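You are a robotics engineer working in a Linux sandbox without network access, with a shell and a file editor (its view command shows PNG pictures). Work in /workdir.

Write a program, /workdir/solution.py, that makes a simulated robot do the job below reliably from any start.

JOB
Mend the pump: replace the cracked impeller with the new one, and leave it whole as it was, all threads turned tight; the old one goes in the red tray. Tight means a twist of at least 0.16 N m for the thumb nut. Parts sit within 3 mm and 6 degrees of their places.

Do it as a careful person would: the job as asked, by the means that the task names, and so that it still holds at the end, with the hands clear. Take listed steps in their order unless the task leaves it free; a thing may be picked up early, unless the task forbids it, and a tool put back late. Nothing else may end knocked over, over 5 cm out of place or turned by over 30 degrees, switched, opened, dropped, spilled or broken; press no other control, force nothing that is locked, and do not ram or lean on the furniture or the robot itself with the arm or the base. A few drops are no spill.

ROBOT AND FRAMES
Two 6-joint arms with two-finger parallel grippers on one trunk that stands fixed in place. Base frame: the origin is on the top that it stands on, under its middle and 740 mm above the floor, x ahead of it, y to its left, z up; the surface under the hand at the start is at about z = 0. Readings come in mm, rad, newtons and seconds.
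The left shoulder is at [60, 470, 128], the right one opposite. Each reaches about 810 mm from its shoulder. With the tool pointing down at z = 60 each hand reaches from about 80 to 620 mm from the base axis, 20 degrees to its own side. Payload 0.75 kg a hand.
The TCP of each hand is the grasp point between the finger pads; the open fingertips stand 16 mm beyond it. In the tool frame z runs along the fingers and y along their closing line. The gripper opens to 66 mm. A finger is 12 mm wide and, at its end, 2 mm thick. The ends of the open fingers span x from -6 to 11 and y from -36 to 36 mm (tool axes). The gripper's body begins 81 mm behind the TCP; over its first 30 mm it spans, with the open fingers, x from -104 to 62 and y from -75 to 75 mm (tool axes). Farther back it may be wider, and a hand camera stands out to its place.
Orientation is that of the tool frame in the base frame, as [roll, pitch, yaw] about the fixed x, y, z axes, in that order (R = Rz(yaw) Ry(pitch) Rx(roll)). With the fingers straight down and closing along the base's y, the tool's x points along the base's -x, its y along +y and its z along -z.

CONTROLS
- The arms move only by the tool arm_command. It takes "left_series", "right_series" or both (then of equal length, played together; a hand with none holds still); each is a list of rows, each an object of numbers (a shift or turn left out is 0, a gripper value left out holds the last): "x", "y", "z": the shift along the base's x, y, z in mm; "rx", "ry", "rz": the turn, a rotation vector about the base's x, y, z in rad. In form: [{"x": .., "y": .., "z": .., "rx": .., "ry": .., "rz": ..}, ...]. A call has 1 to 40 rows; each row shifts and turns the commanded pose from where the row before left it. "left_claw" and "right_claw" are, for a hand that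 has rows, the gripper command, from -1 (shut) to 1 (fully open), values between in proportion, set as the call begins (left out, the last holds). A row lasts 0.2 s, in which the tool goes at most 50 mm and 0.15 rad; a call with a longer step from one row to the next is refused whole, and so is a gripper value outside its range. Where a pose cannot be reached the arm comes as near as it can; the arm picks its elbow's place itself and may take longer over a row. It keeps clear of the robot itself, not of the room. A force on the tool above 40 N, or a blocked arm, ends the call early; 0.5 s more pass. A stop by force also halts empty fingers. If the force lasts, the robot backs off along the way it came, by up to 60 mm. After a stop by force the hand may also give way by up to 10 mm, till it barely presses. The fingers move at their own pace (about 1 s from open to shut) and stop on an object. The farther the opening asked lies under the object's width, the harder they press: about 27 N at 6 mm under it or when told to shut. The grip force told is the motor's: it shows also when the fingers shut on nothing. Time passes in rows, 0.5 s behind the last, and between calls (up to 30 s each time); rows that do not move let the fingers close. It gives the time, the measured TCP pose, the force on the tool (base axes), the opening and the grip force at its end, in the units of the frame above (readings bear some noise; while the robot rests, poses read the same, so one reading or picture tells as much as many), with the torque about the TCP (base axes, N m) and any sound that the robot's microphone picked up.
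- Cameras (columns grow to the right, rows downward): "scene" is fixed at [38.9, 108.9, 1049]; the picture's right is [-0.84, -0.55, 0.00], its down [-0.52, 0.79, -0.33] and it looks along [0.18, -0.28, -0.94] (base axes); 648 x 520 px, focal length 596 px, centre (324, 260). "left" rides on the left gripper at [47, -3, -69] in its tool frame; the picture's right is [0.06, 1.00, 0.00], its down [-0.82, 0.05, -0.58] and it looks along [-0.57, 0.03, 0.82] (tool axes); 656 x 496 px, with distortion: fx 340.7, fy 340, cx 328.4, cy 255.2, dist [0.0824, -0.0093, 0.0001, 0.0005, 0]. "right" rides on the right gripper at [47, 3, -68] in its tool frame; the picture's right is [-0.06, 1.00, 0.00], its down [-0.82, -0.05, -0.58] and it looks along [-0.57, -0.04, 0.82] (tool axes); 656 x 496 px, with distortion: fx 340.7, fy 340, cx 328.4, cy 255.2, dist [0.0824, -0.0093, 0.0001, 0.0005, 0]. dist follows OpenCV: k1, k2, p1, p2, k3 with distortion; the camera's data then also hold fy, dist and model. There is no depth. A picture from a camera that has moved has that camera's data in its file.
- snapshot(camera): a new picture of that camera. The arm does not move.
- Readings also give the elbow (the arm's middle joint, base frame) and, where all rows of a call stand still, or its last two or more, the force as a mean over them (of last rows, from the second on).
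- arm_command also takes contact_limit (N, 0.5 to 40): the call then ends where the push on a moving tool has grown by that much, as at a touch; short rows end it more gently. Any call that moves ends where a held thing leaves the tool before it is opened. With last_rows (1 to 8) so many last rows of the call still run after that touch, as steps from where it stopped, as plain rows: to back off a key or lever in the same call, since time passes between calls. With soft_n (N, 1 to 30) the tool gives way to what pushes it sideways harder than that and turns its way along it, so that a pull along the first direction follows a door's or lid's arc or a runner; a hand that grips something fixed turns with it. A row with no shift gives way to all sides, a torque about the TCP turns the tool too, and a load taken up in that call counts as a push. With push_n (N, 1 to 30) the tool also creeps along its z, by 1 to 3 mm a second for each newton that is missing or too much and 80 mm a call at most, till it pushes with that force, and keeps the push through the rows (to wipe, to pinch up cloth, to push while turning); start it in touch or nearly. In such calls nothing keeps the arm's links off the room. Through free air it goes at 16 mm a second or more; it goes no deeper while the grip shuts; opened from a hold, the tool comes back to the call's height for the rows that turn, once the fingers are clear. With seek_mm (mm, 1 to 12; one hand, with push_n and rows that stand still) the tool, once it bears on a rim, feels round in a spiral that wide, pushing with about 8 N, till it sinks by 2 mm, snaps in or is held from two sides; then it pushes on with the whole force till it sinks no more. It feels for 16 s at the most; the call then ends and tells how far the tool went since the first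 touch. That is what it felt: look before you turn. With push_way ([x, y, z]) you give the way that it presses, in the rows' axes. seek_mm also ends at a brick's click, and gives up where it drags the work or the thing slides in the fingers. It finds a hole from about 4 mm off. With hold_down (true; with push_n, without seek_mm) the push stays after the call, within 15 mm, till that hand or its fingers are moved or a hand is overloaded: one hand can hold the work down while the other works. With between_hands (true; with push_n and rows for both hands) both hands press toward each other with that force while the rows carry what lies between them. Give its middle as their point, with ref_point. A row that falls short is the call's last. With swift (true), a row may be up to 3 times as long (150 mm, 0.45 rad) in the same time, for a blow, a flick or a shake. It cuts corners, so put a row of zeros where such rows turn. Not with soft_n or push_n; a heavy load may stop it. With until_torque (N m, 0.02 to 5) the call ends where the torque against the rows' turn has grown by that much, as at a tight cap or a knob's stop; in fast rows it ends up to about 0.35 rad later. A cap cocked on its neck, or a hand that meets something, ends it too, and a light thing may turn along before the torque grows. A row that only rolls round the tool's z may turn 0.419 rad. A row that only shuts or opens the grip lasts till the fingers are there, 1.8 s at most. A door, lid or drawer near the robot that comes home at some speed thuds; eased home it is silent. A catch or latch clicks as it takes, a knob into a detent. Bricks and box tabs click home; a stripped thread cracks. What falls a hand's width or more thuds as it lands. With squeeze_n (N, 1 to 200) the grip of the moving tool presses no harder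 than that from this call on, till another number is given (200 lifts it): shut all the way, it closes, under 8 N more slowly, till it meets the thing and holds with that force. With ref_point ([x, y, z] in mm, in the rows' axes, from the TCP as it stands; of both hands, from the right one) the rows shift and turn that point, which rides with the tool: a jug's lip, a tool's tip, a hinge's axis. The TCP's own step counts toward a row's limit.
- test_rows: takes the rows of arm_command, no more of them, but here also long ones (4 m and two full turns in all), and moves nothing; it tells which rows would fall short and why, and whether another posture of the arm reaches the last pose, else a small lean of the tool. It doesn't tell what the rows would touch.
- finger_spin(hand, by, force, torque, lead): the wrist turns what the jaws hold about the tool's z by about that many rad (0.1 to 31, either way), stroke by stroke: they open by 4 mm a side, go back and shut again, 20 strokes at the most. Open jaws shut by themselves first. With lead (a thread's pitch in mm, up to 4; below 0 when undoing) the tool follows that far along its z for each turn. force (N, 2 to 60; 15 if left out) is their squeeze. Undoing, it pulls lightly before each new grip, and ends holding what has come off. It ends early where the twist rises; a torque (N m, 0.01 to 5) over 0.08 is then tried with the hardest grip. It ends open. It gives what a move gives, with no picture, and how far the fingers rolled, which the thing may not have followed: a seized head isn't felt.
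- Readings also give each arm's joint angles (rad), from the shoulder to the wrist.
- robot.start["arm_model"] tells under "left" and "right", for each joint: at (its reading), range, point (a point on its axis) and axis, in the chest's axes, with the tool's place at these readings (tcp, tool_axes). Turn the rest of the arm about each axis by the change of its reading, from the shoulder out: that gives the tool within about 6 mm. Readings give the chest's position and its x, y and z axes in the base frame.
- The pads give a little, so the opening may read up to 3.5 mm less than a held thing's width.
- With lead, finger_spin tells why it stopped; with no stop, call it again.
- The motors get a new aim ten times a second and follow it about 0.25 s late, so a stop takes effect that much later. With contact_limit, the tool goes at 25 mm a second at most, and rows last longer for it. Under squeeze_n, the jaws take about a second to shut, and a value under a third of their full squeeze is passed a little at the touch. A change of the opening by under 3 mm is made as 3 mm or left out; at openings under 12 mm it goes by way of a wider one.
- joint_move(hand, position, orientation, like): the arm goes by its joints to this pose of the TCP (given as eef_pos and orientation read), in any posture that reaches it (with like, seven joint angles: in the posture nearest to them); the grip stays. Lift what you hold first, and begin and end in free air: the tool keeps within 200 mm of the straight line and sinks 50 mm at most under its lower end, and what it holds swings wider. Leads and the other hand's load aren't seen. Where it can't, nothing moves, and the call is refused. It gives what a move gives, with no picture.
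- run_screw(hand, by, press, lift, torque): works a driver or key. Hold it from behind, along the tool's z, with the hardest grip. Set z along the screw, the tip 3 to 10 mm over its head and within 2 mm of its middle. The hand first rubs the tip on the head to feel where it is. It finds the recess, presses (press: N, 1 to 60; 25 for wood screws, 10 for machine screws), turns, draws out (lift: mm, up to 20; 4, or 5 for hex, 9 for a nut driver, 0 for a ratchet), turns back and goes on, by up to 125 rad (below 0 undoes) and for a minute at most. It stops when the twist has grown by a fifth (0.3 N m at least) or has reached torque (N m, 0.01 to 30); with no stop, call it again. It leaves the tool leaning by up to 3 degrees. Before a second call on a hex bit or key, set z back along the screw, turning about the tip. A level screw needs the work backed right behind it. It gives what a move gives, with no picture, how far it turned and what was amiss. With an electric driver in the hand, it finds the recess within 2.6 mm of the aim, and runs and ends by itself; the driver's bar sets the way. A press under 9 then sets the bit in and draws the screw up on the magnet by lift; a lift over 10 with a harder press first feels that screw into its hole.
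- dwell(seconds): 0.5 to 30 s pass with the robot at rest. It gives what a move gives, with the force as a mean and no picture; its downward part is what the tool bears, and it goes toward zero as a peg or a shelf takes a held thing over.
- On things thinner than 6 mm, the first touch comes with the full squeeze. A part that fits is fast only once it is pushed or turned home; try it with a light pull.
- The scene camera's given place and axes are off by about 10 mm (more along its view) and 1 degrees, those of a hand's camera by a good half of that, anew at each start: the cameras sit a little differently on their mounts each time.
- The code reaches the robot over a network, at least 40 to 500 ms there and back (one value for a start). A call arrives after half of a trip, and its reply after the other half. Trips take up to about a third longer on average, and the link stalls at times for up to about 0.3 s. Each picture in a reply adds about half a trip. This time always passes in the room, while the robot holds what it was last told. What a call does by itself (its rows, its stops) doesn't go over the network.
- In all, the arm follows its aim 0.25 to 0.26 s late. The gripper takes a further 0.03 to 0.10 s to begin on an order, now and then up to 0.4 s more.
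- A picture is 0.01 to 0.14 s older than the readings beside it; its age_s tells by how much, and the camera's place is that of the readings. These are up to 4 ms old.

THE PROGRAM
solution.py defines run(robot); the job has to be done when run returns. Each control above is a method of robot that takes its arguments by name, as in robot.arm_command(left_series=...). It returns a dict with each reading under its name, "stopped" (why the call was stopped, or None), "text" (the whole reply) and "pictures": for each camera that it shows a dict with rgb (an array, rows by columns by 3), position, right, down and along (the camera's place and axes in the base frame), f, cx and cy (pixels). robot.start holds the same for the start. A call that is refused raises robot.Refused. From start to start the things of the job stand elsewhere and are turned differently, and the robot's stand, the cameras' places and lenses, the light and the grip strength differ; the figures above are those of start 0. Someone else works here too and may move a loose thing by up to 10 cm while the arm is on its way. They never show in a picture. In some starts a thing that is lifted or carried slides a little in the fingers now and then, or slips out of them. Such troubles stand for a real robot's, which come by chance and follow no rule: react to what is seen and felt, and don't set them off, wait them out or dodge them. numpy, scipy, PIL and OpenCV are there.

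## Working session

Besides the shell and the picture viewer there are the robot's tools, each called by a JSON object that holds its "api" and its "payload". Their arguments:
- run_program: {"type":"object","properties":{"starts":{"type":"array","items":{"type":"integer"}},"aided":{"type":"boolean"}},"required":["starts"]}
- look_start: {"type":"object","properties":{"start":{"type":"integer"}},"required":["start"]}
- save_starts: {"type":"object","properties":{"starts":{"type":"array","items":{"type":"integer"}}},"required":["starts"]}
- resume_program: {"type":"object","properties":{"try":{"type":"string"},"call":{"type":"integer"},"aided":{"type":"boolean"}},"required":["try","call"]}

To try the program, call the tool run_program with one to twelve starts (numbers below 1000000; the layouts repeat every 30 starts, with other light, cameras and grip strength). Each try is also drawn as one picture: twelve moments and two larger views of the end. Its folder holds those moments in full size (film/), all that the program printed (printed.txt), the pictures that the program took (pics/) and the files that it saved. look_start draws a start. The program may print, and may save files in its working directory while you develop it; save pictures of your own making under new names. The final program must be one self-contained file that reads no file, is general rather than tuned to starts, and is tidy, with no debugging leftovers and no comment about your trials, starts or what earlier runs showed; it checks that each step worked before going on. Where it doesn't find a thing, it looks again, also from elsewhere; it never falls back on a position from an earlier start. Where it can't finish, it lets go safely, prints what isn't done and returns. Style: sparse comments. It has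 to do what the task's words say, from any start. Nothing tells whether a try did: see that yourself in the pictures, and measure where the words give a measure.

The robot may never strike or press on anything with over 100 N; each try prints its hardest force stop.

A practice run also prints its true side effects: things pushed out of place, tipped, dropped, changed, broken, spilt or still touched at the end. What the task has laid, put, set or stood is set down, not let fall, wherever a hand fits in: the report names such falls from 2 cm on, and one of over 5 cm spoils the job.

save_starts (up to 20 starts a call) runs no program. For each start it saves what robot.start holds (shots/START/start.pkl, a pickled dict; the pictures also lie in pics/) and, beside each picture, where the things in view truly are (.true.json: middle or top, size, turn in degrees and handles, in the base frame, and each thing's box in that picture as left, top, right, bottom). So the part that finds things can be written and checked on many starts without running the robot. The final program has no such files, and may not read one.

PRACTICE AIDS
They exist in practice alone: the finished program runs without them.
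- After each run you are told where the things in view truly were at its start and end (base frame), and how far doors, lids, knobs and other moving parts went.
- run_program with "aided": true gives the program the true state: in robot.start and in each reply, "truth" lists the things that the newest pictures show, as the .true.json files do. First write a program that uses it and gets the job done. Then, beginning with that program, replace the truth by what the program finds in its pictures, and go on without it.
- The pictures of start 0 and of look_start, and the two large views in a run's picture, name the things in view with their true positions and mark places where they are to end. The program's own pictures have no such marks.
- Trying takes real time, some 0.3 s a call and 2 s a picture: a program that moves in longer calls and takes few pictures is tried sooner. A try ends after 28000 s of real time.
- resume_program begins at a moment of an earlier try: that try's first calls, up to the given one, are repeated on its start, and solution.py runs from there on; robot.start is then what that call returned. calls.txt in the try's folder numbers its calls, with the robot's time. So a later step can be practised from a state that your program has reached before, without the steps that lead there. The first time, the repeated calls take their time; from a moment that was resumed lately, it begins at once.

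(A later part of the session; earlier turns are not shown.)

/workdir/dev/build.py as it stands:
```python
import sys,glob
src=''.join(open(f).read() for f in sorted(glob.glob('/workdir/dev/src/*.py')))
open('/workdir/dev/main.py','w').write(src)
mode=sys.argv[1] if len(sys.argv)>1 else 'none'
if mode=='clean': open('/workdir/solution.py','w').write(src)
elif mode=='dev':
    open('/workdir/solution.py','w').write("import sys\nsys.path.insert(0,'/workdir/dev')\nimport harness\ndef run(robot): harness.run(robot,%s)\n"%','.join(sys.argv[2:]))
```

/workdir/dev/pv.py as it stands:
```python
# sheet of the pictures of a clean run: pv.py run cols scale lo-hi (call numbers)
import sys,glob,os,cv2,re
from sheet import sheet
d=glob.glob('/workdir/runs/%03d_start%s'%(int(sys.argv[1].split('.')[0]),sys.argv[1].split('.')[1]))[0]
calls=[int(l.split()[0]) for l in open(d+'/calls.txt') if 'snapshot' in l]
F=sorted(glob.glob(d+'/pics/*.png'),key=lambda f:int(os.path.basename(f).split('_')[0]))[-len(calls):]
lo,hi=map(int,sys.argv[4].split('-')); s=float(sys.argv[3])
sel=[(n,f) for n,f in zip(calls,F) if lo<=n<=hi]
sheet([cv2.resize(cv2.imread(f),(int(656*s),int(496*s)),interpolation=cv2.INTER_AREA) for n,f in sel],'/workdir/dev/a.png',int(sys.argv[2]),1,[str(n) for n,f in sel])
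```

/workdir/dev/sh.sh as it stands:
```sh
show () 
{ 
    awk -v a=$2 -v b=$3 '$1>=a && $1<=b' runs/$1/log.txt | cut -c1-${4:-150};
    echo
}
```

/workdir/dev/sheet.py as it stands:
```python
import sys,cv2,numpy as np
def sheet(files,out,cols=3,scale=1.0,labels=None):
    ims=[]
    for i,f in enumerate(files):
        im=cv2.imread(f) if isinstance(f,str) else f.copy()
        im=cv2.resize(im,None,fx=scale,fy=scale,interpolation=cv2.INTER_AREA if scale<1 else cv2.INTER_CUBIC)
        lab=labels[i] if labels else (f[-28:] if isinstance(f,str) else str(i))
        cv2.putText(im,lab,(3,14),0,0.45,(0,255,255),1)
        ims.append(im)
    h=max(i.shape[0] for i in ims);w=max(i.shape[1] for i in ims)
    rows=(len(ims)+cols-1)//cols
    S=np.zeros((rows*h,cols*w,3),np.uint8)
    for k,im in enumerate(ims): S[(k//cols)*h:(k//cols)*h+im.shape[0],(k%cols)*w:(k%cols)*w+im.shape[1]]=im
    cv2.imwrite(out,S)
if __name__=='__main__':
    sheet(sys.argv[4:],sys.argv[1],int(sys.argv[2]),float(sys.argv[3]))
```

View /workdir/dev/a.png

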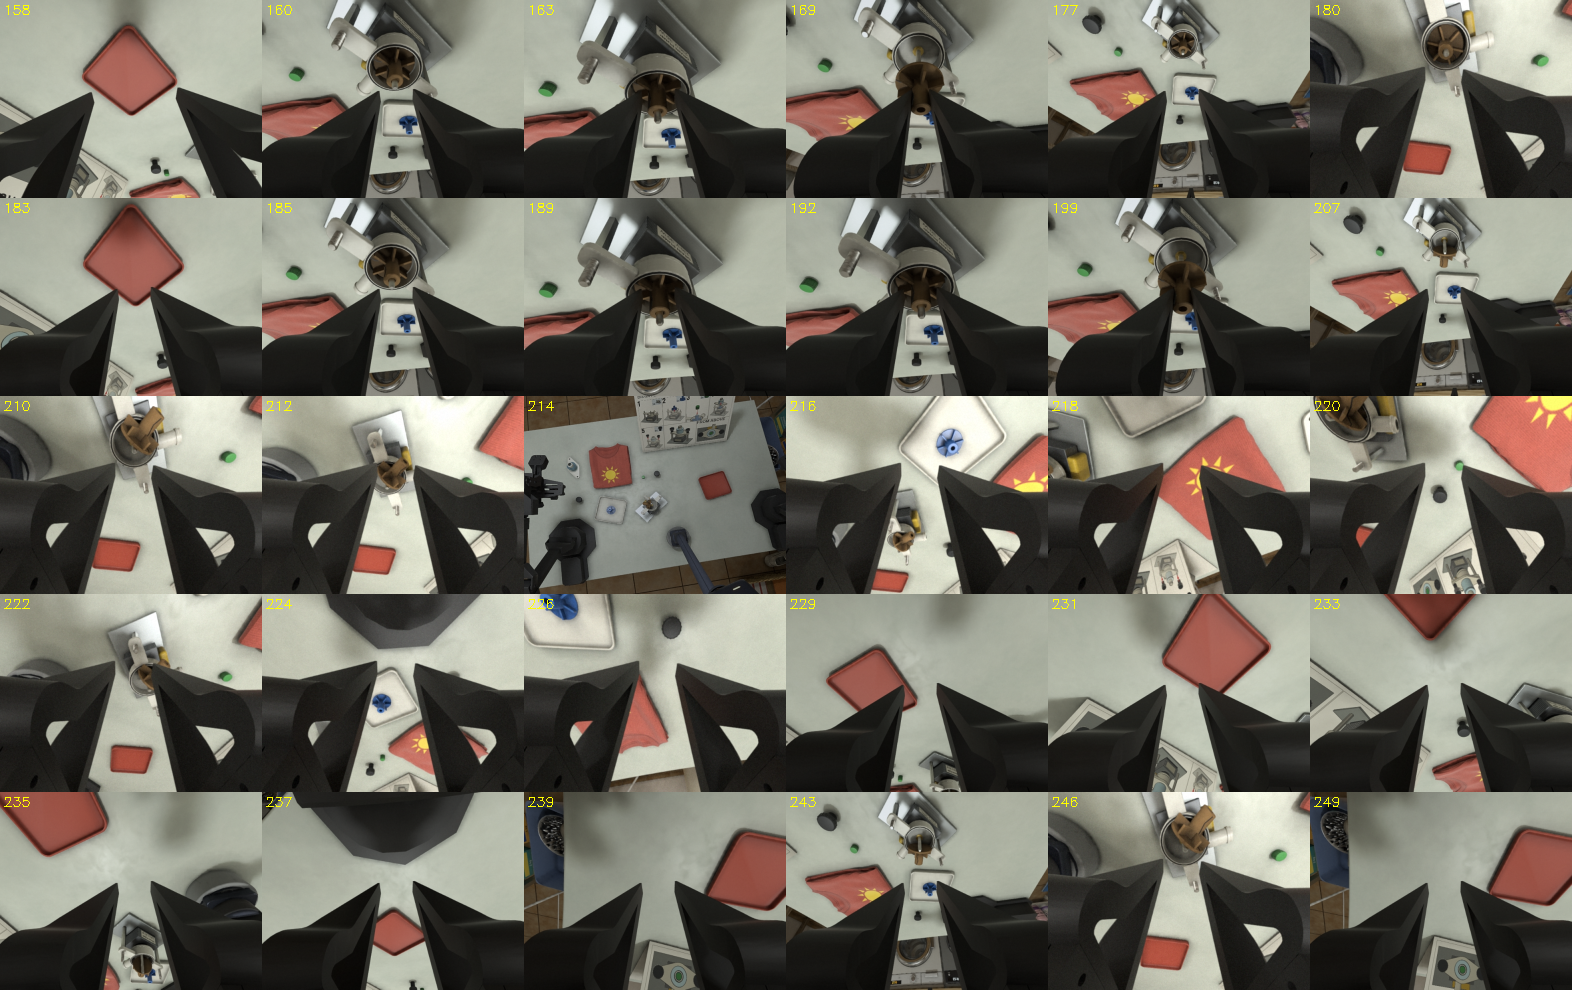

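```bash
cd /workdir/dev; grep -n snapshot ../runs/056_start145/calls.txt | awk '{printf "%s ", $1}' | sed 's/[0-9]*://g'; python pv.py 56.145 5 .45 198-236
```

```text
3 4 6 8 10 11 14 16 18 21 24 33 38 41 44 47 50 56 58 60 66 69 72 81 88 91 94 97 100 103 105 107 113 116 119 126 128 134 136 139 144 146 153 156 158 161 165 167 169 175 178 181 185 187 195 199 205 207 210 214 216 218 220 224 226 228 230 234 236 238 240 244 246 248 250 254 256 258 260 
```

View /workdir/dev/a.png

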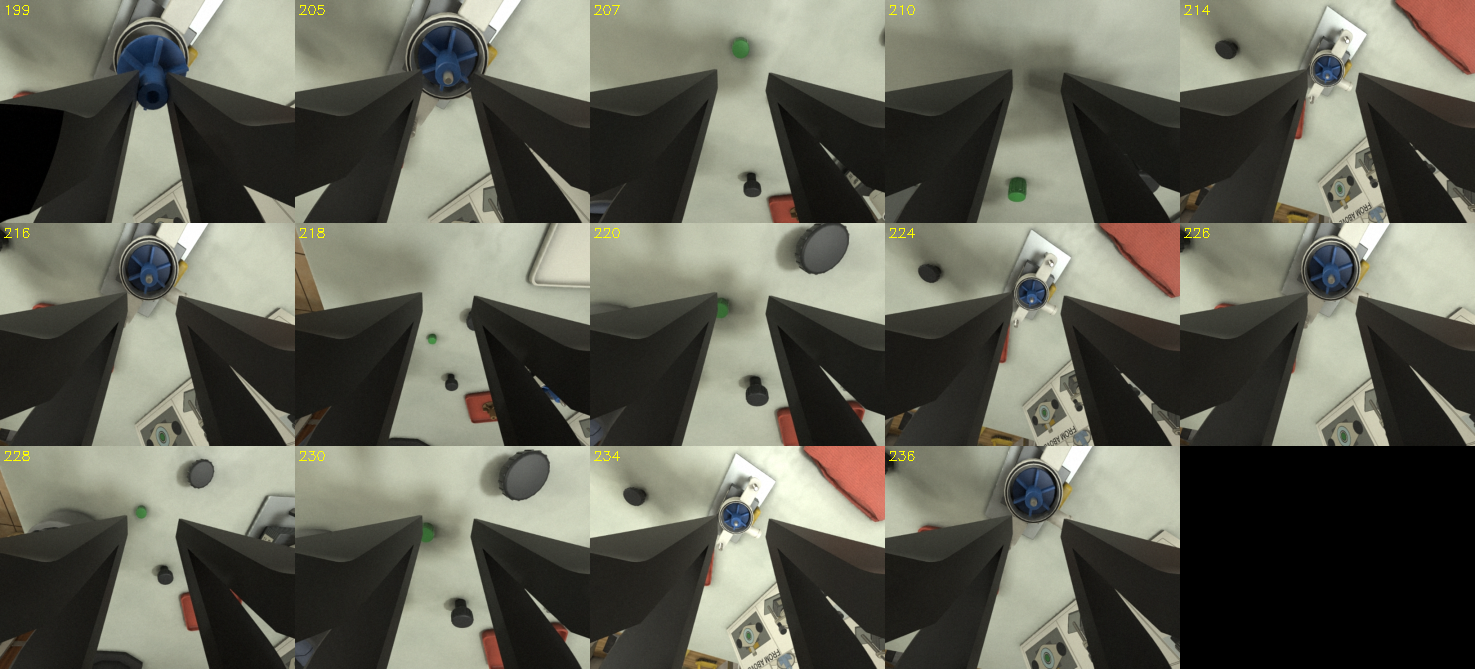

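```bash
cd /workdir/dev; python build.py dev steps=5
```

```text
(no output)
```

{"api": "run_program", "payload": {"starts": [144], "aided": true}}

```text
start 144: the program ran to its end; ended at 540 s after 307 calls; force stops 0; side effects: none; picture: runs/057_start144/film.png
truly, at the start (base frame, mm): drain pump middle [171.0, 94.0, 49.0], turned -54.0 degrees; new impeller middle [179.0, 280.0, 20.0], turned 161.0 degrees; pump cover middle [166.0, 91.0, 100.0], turned -54.0 degrees; shaft cap middle [166.0, 91.0, 96.0], turned -54.0 degrees; thumb nut middle [136.0, 133.0, 93.0], turned -54.0 degrees; thumb nut middle [197.0, 49.0, 93.0], turned -54.0 degrees; red tray top [225.0, -221.0, 4.0], turned -81.0 degrees; small red t-shirt middle [396.0, 254.0, 11.0], its own corners (two of the hem, then the upper outer ends) [[505.0, 281.0, 12.0], [505.0, 207.0, 8.0], [426.0, 188.0, 9.0], [424.0, 319.0, 11.0]], the middle of its top edge [508.0, 259.0, 8.0], 27% lying open; red tray middle [225.0, -221.0, 7.0], turned -81.0 degrees; pump leaflet middle [550.0, -120.0, 133.0], turned -90.0 degrees; spares tray middle [179.0, 280.0, 7.0], turned -109.0 degrees
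truly, at the end (base frame, mm): drain pump middle [171.0, 96.0, 49.0], turned -54.0 degrees; new impeller middle [179.0, 280.0, 20.0], turned 161.0 degrees; pump cover middle [424.0, 431.0, 28.0], turned 16.0 degrees; shaft cap middle [321.0, 107.0, 7.0], turned -35.0 degrees; thumb nut middle [323.0, 41.0, 16.0], turned -111.0 degrees; thumb nut middle [250.0, 416.0, 16.0], turned -71.0 degrees; cracked impeller middle [157.0, 111.0, 79.0], turned 5.0 degrees; red tray top [225.0, -221.0, 4.0], turned -81.0 degrees; spares tray middle [179.0, 280.0, 7.0], turned -109.0 degrees; red tray middle [225.0, -221.0, 7.0], turned -81.0 degrees; small red t-shirt middle [396.0, 254.0, 11.0], its own corners (two of the hem, then the upper outer ends) [[505.0, 281.0, 12.0], [505.0, 207.0, 8.0], [426.0, 188.0, 9.0], [424.0, 319.0, 11.0]], the middle of its top edge [508.0, 259.0, 8.0], 27% lying open
170 Trouble: the cracked impeller does not come off the pump.
195 Trouble: the cracked impeller does not come off the pump.
220 Trouble: the cracked impeller does not come off the pump.
244 Trouble: the cracked impeller does not come off the pump.
268 Trouble: the cracked impeller does not come off the pump.
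304 Trouble: the cracked impeller is not to be seen.
304 Stopped: could not discard the cracked impeller. Not done: discard the cracked impeller, fit the new impeller, fit the shaft cap, fit the cover, fit the thumb nut, fit the thumb nut
307 end; real 839 s, pictures 90 todo 6
```

```bash
cd /workdir && cp dev/solution_056.py solution.py && . dev/sh.sh; show 057_start144 150 175
```

```text
151  291    move [322.8 105.5  56.8] err [-0.6  0.5  2.7 -0.2 -0.2 -0. ] push -1.9
152  291    match shaft cap [323.9 104.9  -1.7] yaw -36 tilt 0 sc 0.82 share 0.81 shaft_c[321,107,7]/-35/0
152  291 == discard cracked impeller
152  291   find_tray
154  296    travel [ 206.7 -253.2  170. ] err [ 0.5 -0.4 -1.7 -0.7  0.5  0.1] push -0.7
155  296    tray [ 244. -212.] red_tra[225,-221,7]/-81/0
155  296   approach
156  300    travel [169.4  87.9 136.4] err [ 0.4  0.6  5.4  0.5 -0.2 -0.2] push -0.6
157  300    look r sc 0.76 [169.7  90.6   8. ] yaw -53.5 tilt 0.0 tcp [169.1  87.4 131.1] drain_p[171,96,49]/-54/0
157  300    measure cracked impeller sc 0.76 0.7 believed 0.00 cracked[167,93,73]/-54/0
158  302    move [169.4  88.3 123.2] err [-0.7  0.5  1.3  0.3  0.2  0.3] push 0.4
159  305    move [169.4  88.3  99.2] err [ 0.2  0.9  5.   0.3 -0.5  0. ] push 1.0
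160  305    look r sc 0.64 [170.4  92.5   8.3] yaw -53.6 tilt 0.0 tcp [169.3  87.4  94.1] drain_p[171,96,49]/-54/0
160  305    measure cracked impeller sc 0.64 0.25 believed 0.00 cracked[167,93,73]/-55/2
161  306    settle 1 [ 0.9  2.7  5.4  0.3 -0.5 -0. ] -> [ 0.5 -0.4 -1.2 -0.3 -0.2 -0.6]
162  306    look r sc 0.67 [170.2  92.3   7.6] yaw -53.5 tilt 0.0 tcp [169.6  90.4 100.8] drain_p[171,96,49]/-54/0
162  306    measure cracked impeller sc 0.67 0.43 believed 0.00 cracked[168,93,73]/-56/0
163  308   grip
164  309   lift
165  312    move [169.7  90.4 147.5] err [-0.  -0.3  3.3  0.2 -0.1  0.1] push -2.1
166  312    check_hold sc 0.67 hold [ 6.6 -0.3 35.3] tilt -14.6 op 13.8 cracked[168,95,116]/-56/0
166  312    check_hold sc 0.67 hold [ 6.6 -0.3 35.3] tilt -14.6 op 13.8 cracked[168,95,116]/-56/0
166  312    look r sc 0.78 [169.5  89.6   8. ] yaw -53.6 tilt 0.0 tcp [169.8  90.8 144.2] drain_p[171,96,49]/-54/0
168  317    move [169.7  90.4 101. ] err [ -1.9  -8.  -30.4  -3.9   0.8  -0.1] push 12.5
168  317   release
170  320 ## Trouble: the cracked impeller does not come off the pump.
170  320   recover
170  320   back_off
172  322    move [171.9  97.5 140.6] err [ 0.1 -0.3 -2.6 -0.  -0.  -0.1] push -2.0
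172  322   find_pump
173  324    travel [161.7  43.  250. ] err [-0.5 -0.5 -0.5 -0.1 -0.1  0.1] push -1.2
174  324    calibrate right 0.90 [ 60.    1.  -75.6] [-34.3   0.1  93.7] offset [-0.1  1.8 -5.3  3.1  3.4 -0.6]
174  324    look r sc 0.85 [168.1  88.    7.8] yaw -53.9 tilt 0.4 tcp [162.1  43.6 250.5] drain_p[171,96,49]/-54/0
174  324   check_seat
```

```bash
cd /workdir/dev && wc -l src/*.py && cat src/d_job.py | sed -n 1,420p
```

```text
  185 src/a_geometry.py
  283 src/b_vision.py
  294 src/c_arm.py
  912 src/d_job.py
 1674 total


# ---------------------------------------------------------------- the job

STILL = 1e-3
HOVER = 7.
TIGHT = .3
NUT_STIFFNESS = .55
TRIES = 6
PULLING_LEAN, HOLDING_LEAN, TIPPING_LEAN = .55, 1.08, .78
LOOKOUTS = [(140, 240), (290, 240), (290, 100), (140, 100), (130, 380), (290, 380)]


def best_cell(score):
    if score.max() == -np.inf:
        raise Trouble('there is no room on the table')
    return pose([*GRID[np.unravel_index(score.argmax(), score.shape)], 0])


class Part:
    """A part of the pump. While fitted it stands rise mm over its seat; while loose it is at T.

    tumbles: for each tilt at which it may lie after a fall, where along its axis it is gripped then.
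    flanks: the turns about that axis at which it lies.
    """

    def __init__(self, name, shape, colour, seat, pin, grip, width, tumbles, flanks=(0.,)):
        self.name, self.shape, self.colour, self.seat = name, shape, colour, pose(seat)
        self.entry, self.grip, self.width = pin - seat[2], grip, width
        self.corners = np.concatenate([solid.corners for solid in shape])
        self.height, self.radius = self.corners[:, 2].max(), np.hypot(*self.corners[:, :2].T).max()
        self.middle = UP * self.height / 2
        self.pinches, self.flanks, self.stances = {0.: grip - PAD[2], **tumbles}, flanks, [0.]
        self.share, self.plumb = .1 if shape is COVER else .3, shape is COVER or shape is NUT
        self.fitted, self.rise, self.T, self.floor = True, 0., None, 0.

    def stance(self):
        return min(self.pinches, key=lambda tipped: abs(tipped - tilt(self.T)))

    def resting(self, T, tipped, flank, turned=0.):
        """Its pose on its floor, with its middle where T has it."""
        R = rz(yaw(T) + turned - flank) @ turn([0, tipped, 0]) @ rz(flank)
        p = apply(T, self.middle) - R @ self.middle
        return pose([*p[:2], self.floor - (self.corners @ R[2]).min()], R)


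class Job:
    def __init__(self, robot):
        self.robot, self.sounds = robot, []
        self.arms = [Arm(robot, side, self.sounds) for side in ('left', 'right')]
        self.nuts = [Part('thumb nut', NUT, 'black', [x, 0, 78], STUD_TOP, 33, 25.3,
                          {1.26: 25, 1.57: 25, np.pi: 7}) for x in (-STUD_X, STUD_X)]
        self.cover = Part('cover', COVER, 'blue', [0, 0, 72], STUD_TOP, 57, 20.9, {1.8: 48}, (1.2, 1.94))
        self.cap = Part('shaft cap', CAP, 'green', [0, 0, 89], SHAFT_TOP, 22, 13.6, {1.57: 6.6, np.pi: 3})
        self.old, self.new = (Part(name, IMPELLER, colour, [0, 0, 57.5], SHAFT_TOP, 34, 12.8, {2.08: 4})
                              for name, colour in (('cracked impeller', 'brown'), ('new impeller', 'blue')))
        self.new.fitted, self.new.floor = False, TRAY_FLOOR
        self.parts = [*self.nuts, self.cover, self.cap, self.old, self.new]
        self.todo = [('take off', part) for part in (*self.nuts, self.cover, self.cap)] + [('discard', self.old)]
        self.todo += [('fit', part) for part in (self.new, self.cap, self.cover, *self.nuts)]
        self.pump = self.tray = self.missing = self.stuck = None
        self.free = np.zeros(GRID.shape[:2])
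        self.feet = (far(pose()) < 60) | (np.minimum(*(far(pose(arm.shoulder)) for arm in self.arms)) < 130)
        self.scene_shift, self.epoch = np.zeros(3), 0

    # ---- looking

    def assembly(self, without=None):
        shape = list(PUMP)
        for part in [*self.nuts, self.cover] if self.cover.fitted else self.parts:
            if part is self.missing and part is not without:
                shape += blank(moved(part.shape, part.seat))
            elif part.fitted and part is not without:
                shape += moved(part.shape, raised(part.seat, part.rise))
        return shape

    def loose(self, but):
        return [part for part in self.parts if part is not but and not part.fitted and part.T is not None]

    def top(self):
        return max(solid.corners[:, 2].max() for solid in self.assembly())

    def place(self, part):
        return self.pump @ raised(part.seat, part.rise) if part.fitted else part.T

    def scene(self):
        for arm in self.arms:
            arm.rest()
        picture = Picture(self.robot.snapshot(camera='scene')['pictures']['scene'])
        picture.pose = pose(self.scene_shift) @ picture.pose
        return picture

    def chart(self, picture, weight):
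        seen, table = picture.plan('table')
        self.free = np.clip(self.free + weight * np.where(table, 1, -1. * seen), -2, 2)

    def bench(self):
        """Where a part may stand: near the robot or on the open table, but not on the leaflet, which depicts parts."""
        free = cv2.morphologyEx(np.uint8(self.free >= 0), cv2.MORPH_OPEN, disc(14))
        _, labels = cv2.connectedComponents(free)
        table = labels == np.bincount(labels[free > 0], self.free[free > 0], 1).argmax()
        table = cv2.erode(cv2.dilate(np.uint8(table), disc(50)), disc(28)) > 0
        return (abs(GRID[..., 0] - 170) < np.where(table, 260, 150)) & ~self.feet

    def spot_pump(self, picture, places, radius):
        shape = self.assembly()
        for place in places:
            guesses = [pose([*place[:2], 0], rz(a)) for a in np.radians(np.arange(0, 360, 12))]
            guesses = picture.seek(shape, guesses, radius, 8, level=True)
            score, T = picture.best(shape, guesses, (10, 10, 10, .03, .03, .15), pose(UP * 60))
            if score > .35:
                score, T = picture.best(shape, [T, T @ pose(R=rz(np.pi))], (10, 10, 20, .04, .04, .15), pose(UP * 60))
            if score > .6 and abs(T[2, 3]) < 50 and tilt(T) < .2:
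                return T

    def view(self, arm, p, height, roll=0.):
        """Take the hand camera to where it has a good view of p on the table."""
        T = arm.facing([*p[:2], height], roll) @ pose([.2 * height, 0, 0])
        T = pose(unit(T[:3, 3] * [1, 1, 0]) * max(140 - np.hypot(*T[:2, 3]), 0)) @ T
        arm.travel(arm.within_reach(T), min(height, self.cruise(arm)))

    def find_pump(self, arm, anew=False):
        """Look for the pump from high up, first where it is thought to be."""
        known = [] if self.pump is None else [self.pump[:3, 3]]
        for place in known + [(200, 0), (170, 140), (170, -140), (320, 0)]:
            self.view(arm, place, 250)
            picture = arm.picture()
            arm.calibrate(picture)
            around = picture.ground([(u, v) for v in (130, 270) for u in (330, 170, 490)], 60)
            T = self.spot_pump(picture, [place, *around], 110)
            if T is not None:
                if not anew and abs(gap(T, self.pump)[5]) > np.pi / 2:
                    T = T @ pose(R=rz(np.pi))
                self.epoch += 1
                self.pump = T
                return self.look(arm, picture=picture)
        raise Trouble('the pump is not to be seen')

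    def survey(self):
        """Chart the table, and bring the cameras and both arms to agree on where the pump is."""
        scene = self.scene()
        spotted = self.pump = self.spot_pump(scene, [(210, 10), (210, 150), (210, -150)], 130)
        known = None
        for arm in sorted(self.arms, key=lambda a: a.distance(spotted[:3, 3]) if spotted is not None else 0):
            arm.calibrate(arm.picture())
            self.clear_for(arm)
            pictures = [self.find_pump(arm, anew=True)]
            for roll in (1.2, -1.2):
                self.view(arm, self.pump[:3, 3], 180, roll)
                picture = arm.picture()
                arm.calibrate(picture)
                pictures.append(self.look(arm, picture=picture))
            if any(T is not None and apart(T, self.pump) > most for T, most in ((known, 45), (spotted, 70))):
                raise Trouble('the pump has moved')
            if known is None:
                known = self.pump
            else:
                arm.shift = arm.shift + (known - self.pump)[:3, 3] * [1, 1, 0]
                self.pump = pose(arm.shift) @ self.pump
            for picture in pictures:
                picture.pose = arm.at(picture.joints) @ arm.camera
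                self.chart(picture, .6)
        if spotted is not None:
            self.scene_shift = (known - spotted)[:3, 3]
            scene.pose = pose(self.scene_shift) @ scene.pose
        self.chart(scene, 1)
        self.tray = scene.tray()
        self.new.T = next(iter(self.match(scene, self.new, self.candidates(scene, self.new), 12)), None)

    def look(self, arm, focus=None, picture=None, also=()):
        """Measure the pump, and any part in the hand, with the hand camera."""
        picture = picture or arm.picture()
        if arm.part:
            self.check_hold(arm, picture)
        shape, pivot = self.assembly(arm.part), pose(UP * 80) if focus is None else raised(focus.seat, 15)
        for radius, turns, count in ((40, [0], 2), (200, np.arange(-.6, .61, .15), 6)):
            guesses = picture.seek(shape, [self.pump @ pose(R=rz(a)) for a in turns], radius, count, level=count > 2)
            guesses = [self.pump, *also, *guesses]
            score, T = picture.best(shape, guesses, (6, 6, 6, .04, .04, .1), pivot, (12, 8, 5, 3, 3))
            if score > (.35 if abs(gap(T @ pivot, self.pump @ pivot) / [4, 4, 4, .05, .05, .08]).max() < 1 else .5):
                break
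        else:
            raise Trouble('the pump is not where it was')
        seen = inv(arm.at()) @ T
        if len(arm.sights) < 3 or score > .5 and abs(T[2, 3]) < 5 and tilt(T) < .04:
            arm.learn(self.epoch, T)
        self.pump = arm.at() @ seen
        arm.place(picture)
        if focus and tilt(self.pump) < .07:
            level = upright(self.pump @ pivot) @ inv(pivot)
            agrees, T = picture.fit(shape, level, (3, 3, 1, STILL, STILL, .05), pivot, (6, 4, 3))
            if agrees > score - .1:
                self.pump = T
        return picture

    def measure(self, picture, part, rises):
        """How high a part stands over its seat, or None if it is not on the pump."""
        guesses = [self.pump @ raised(part.seat, rise) for rise in rises]
        rest = blank(moved(self.assembly(part), inv(raised(part.seat, np.mean(rises)))))
        fits = [picture.fit(part.shape + rest, T, (.6, .6, 3, .003, .003, .01), pose(), (8, 4, 3)) for T in guesses]
        score, T = max(fits, key=lambda fit: fit[0] + picture.share(part.colour, part.shape, fit[1]))
        if score > .45 and picture.share(part.colour, part.shape, T) > part.share:
            return (inv(self.pump @ part.seat) @ T)[2, 3]
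        if score > .3 and picture.share(part.colour, part.shape, guesses[0]) > .6:
            return rises[0]

    def check_hold(self, arm, picture):
        """Measure how the held part sits between the fingers, and whether it has slid there."""
        part, tool = arm.part, arm.at()
        if abs(arm.opening - part.width) > 4:
            raise Trouble(f'the {part.name} is not in the fingers')
        picture.screen = moved(fingers(arm.opening, 64.), inv(arm.camera))
        pivot, sway = inv(arm.grasp) @ pose(PAD), .01 if part is self.cap else .02
        score, T = picture.fit(part.shape, tool @ arm.grasp, (.7, .7, 1, .01, sway, .03), pivot, (6, 4, 3))
        if score < .72:
            slides = [tool @ arm.grasp @ pivot @ pose([x, 0, z], turn([0, a, 0])) @ inv(pivot)
                      for x in (-4, 0, 4) for z in (-4, 0, 4, 8) for a in (-.2, 0, .2)]
            other = picture.best(part.shape, slides, (1.5, .7, 1.5, .01, 2 * sway, .03), pivot, (8, 5, 3, 3))
            if other[0] > max(score + .12, .55):
                score, T = other
                arm.grasp = inv(tool) @ T
        if score > .45:
            arm.hold = inv(tool) @ T
        arm.place(picture)

    def match(self, picture, part, places, radius):
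        """Poses near these at which the picture shows the part, the best first."""
        fits, others = [], [other.T @ pose(other.middle) for other in self.loose(part)]
        ways = [(tipped, flank) for tipped in part.stances for flank in (part.flanks if tipped else [0.])]
        for place, (tipped, flank) in itertools.product(places, ways):
            turns, count, spread = [0], 2, (6, 6, 2.5, .008, .008, STILL)
            if 0 < tipped < np.pi:
                turns, count, spread = np.arange(0, 6.2, .2), 4, (6, 6, 4, .05, .05, .2)
            elif part is self.cover:
                turns, spread = np.arange(-1.5, 1.6, .15), (6, 6, 2.5, .008, .008, .1)
            guesses = [part.resting(place, tipped, flank, angle) for angle in turns]
            guesses = picture.seek(part.shape, guesses, radius, count, level=True)
            for guess in [part.resting(place, tipped, flank), *guesses]:
                score, T = picture.fit(part.shape, guess, spread, inv(guess) @ pose(apply(guess, part.middle)))
                score += min(picture.share(part.colour, part.shape, T) / (6 * part.share), .55)
                taken = covers(self.feet, T) or any(apart(T @ pose(part.middle), other) < 20 for other in others)
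                shown = picture.sees(apply(inv(picture.pose) @ T, part.corners)).mean()
                if score > (.93 if tipped == part.stances[0] else 1.05) and shown > .7 and not taken:
                    fits.append((score, T))
        return [T for _, T in sorted(fits, key=lambda fit: -fit[0])]

    def orient_cap(self, picture, T):
        """The cap's ends differ only by the bore: go by the end in view, or else by how it lay before."""
        cap = self.cap
        facing = unit(apply(inv(T), picture.pose[:3, 3]) - cap.middle)[2]
        middle, rim = (picture.brightness(apply(T, np.c_[ring(r), np.full(32, cap.height * (facing > 0))]))
                       for r in (1., 5.4))
        right = (middle < rim - .2) == (facing < 0) if abs(facing) > .3 else T[:3, 2] @ cap.T[:3, 2] > 0
        return T if right else T @ pose(2 * cap.middle, DOWN)

    def candidates(self, picture, part):
        """Where patches of the part's colour are, the likeliest first."""
        area = part.radius * max(part.radius, part.height / 2)
        places = picture.blobs(part.colour, part.floor + part.height / 3, .6 * part.share * area, 8 * area)
        last = part.T if part.T is not None else pose([150, 0, 0])
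        places, bench = [pose([*p[:2], part.floor], rz(yaw(last))) for p in places], self.bench()
        places = [T for T in places if apart(T, self.pump) > 45 and covers(bench, T)]
        return sorted(places, key=lambda T: apart(T, last) / 1000 - picture.share(part.colour, part.shape, T))[:6]

    def locate(self, arm, part):
        """Measure a loose part with the hand camera; returns the picture if it shows the part."""
        picture = arm.picture()
        picture.block(self.assembly()[1:], self.pump)
        found = self.match(picture, part, [part.T], 60) or self.match(picture, part, self.candidates(picture, part), 40)
        if found:
            part.T = self.orient_cap(picture, found[0]) if part is self.cap and any(part.stances) else found[0]
            return picture

    def tour(self, places, arms, height=170):
        """Take a hand camera to each of these places in turn and then all over the table."""
        stops = [(min(arms, key=lambda arm: arm.distance(p)), p) for p in places]
        for arm in sorted(arms, key=lambda arm: arm.resting):
            side = np.sign(arm.shoulder[1])
            stops += [(arm, np.array([x, side * y, 0])) for x, y in LOOKOUTS]
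        for arm, p in stops:
            if arm.distance(p) < 620:
                self.clear_for(arm)
                self.view(arm, p, height)
                yield arm, p

    def search(self, part):
        """Look for a loose part where it was, then where the scene camera suggests, then all over."""
        def hints():
            if part.T is not None:
                yield [part.T[:3, 3]], 1
            scene = self.scene()
            scene.block(self.assembly()[1:], self.pump)
            yield [T[:3, 3] for T in self.candidates(scene, part)[:4]], None

        for places, most in hints():
            for arm, p in itertools.islice(self.tour(places, self.arms), most):
                part.T = pose([*p[:2], part.floor], np.eye(3) if part.T is None else part.T[:3, :3])
                if self.locate(arm, part):
                    return
        raise Trouble(f'the {part.name} is not to be seen')

    def check_seat(self, part):
        """Look whether a part is on the pump."""
        seat = self.pump @ part.seat
        arm = min(self.arms, key=lambda arm: arm.distance(seat[:3, 3]))
        self.clear_for(arm)
        arm.travel(arm.within_reach(arm.facing(apply(seat, UP * (part.grip + 55)))), self.cruise(arm))
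        rise = self.measure(self.look(arm, part), part, np.arange(0, part.entry, 3))
        if rise is not None and not (part.fitted and abs(rise - part.rise) < 1.6):
            part.rise = max(rise, 0)
        part.fitted, self.missing = rise is not None, None

    def find_tray(self, arms):
        for arm, _ in self.tour([] if self.tray is None else [self.tray[:3, 3]], arms):
            tray = arm.picture().tray(self.tray)
            if tray is not None:
                self.tray = tray
                return
        raise Trouble('the red tray is not to be seen')

    def room(self, part):
        """For each cell of the grid, how much bare table a part would have around it there."""
        free = cv2.morphologyEx(np.uint8(self.free > 0), cv2.MORPH_CLOSE, np.ones((3, 3), np.uint8))
        free = np.pad(free[1:-1, 1:-1], 1)
        rooms = [cv2.distanceTransform(free, cv2.DIST_L2, 5) * CELL, far(self.pump) - 105, far(pose()) - 95,
                 GRID[..., 0] - 30] + [far(T) - 95 for T in (self.tray, self.new.T) if T is not None]
        room = np.minimum.reduce(rooms) - part.radius / 2
        for other in self.loose(part):
            room = np.minimum(room, far(other.T) - other.radius - part.radius)
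        return room

    def free_spot(self, arms, part):
        """A bare place on the table with room for the hand, within reach of these arms."""
        room, reach = self.room(part), np.max([far(pose(arm.shoulder)) for arm in arms], 0)
        score = np.minimum(room, 55) - .06 * far(self.pump) - .15 * np.maximum(GRID[..., 0] - 300, 0)
        score[(reach < 200) | (reach > (550 if arms[1:] else 510)) | (room < 15)] = -np.inf
        return best_cell(score)

    # ---- handling

    def other(self, arm):
        return self.arms[arm is self.arms[0]]

    def clear_for(self, arm):
        self.other(arm).rest()

    def cruise(self, arm):
        return self.top() + 14 + (arm.part.grip if arm.part else 18)

    def grip_pose(self, arm, part, roll, lean=0.):
        return arm.facing(apply(self.place(part), UP * part.grip) - PAD, roll, lean) @ pose(-PAD)

    def cover_roll(self, arm, T, near):
        """The roll at which the fingers close along the cover's length."""
        roll = arm.roll_of(T @ pose(R=DOWN)) + np.pi / 2
        return near + wrap(2 * (roll - near)) / 2

    def holding(self, arm, T, roll=None):
        """The tool pose that stands the held part upright at T; given a roll, turned as that needs."""
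        tool = upright(T) @ inv(arm.hold)
        if roll is None:
            return tool
        return pose(T[:3, 3], rz(yaw(T) + roll - arm.roll_of(tool))) @ inv(arm.hold)

    def sight(self, arm, part):
        """Measure the part that the hand is about to grip."""
        if not part.fitted:
            picture = self.locate(arm, part)
            if not picture:
                raise Trouble(f'the {part.name} is not where it was')
            return picture
        picture = self.look(arm, part)
        rise = self.measure(picture, part, [part.rise])
        if rise is None:
            raise Trouble(f'the {part.name} is not on the pump')
        if abs(rise - part.rise) > (1.6 if part in self.nuts else 3):
            part.rise += .6 * (rise - part.rise)
        return picture

    def roomy_roll(self, arm, picture, part):
        """The roll at which the fingers come down clear of whatever stands beside a round part."""
        points = [(x, side * (arm.opening / 2 + y), 16 - back) for back in (0, 8, 16, 24) for side in (-1, 1)
                  for x in np.linspace(-4 - .36 * back, 10 + .2 * back, 4) for y in np.linspace(0, 4 + .45 * back, 3)]
        costs = {}
        for roll in (0, .4, -.4, .8, -.8, 1.2, -1.2, 1.57, -1.57):
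            blocked, unseen = picture.clutter(apply(self.grip_pose(arm, part, roll), points), moved(part.shape, part.T))
            costs[roll] = blocked + .15 * unseen + .05 * abs(roll)
            if roll == 0 and blocked < .03:
                break
        return min(costs, key=costs.get)

    def approach(self, arm, part, roll=0., lean=0.):
        """Bring the open fingers round a part."""
        def goal():
            turned = self.cover_roll(arm, self.place(part), roll) if part is self.cover else roll
            return self.grip_pose(arm, part, turned, lean)

        def above():
            return arm.within_reach(raised(goal(), 45 if part.fitted else 85 - part.grip / 2))

        def come(height):
            if self.cramped(part):
                raise Trouble(f'the {part.name} is too near the pump')
            arm.travel(above(), height, **arm.jaws(part.width + 13))

        come(self.cruise(arm))
        for _ in range(3):
            picture = self.sight(arm, part)
            if not (part.fitted or part is self.cover or lean > .04 or roll):
                roll = self.roomy_roll(arm, picture, part)
            miss = arm.error(above())
            if np.hypot(*miss[:2]) < 12 and abs(miss[5]) < .3:
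                break
            come(self.cruise(arm) if np.hypot(*miss[:2]) > 30 else 0)
        arm.move(raised(goal(), 24))
        arm.settle(raised(goal(), 24), side=2.5, height=5, tries=2)
        arm.move(goal(), 25, contact_limit=14)
        for _ in range(3):
            self.sight(arm, part)
            miss = arm.error(goal())
```

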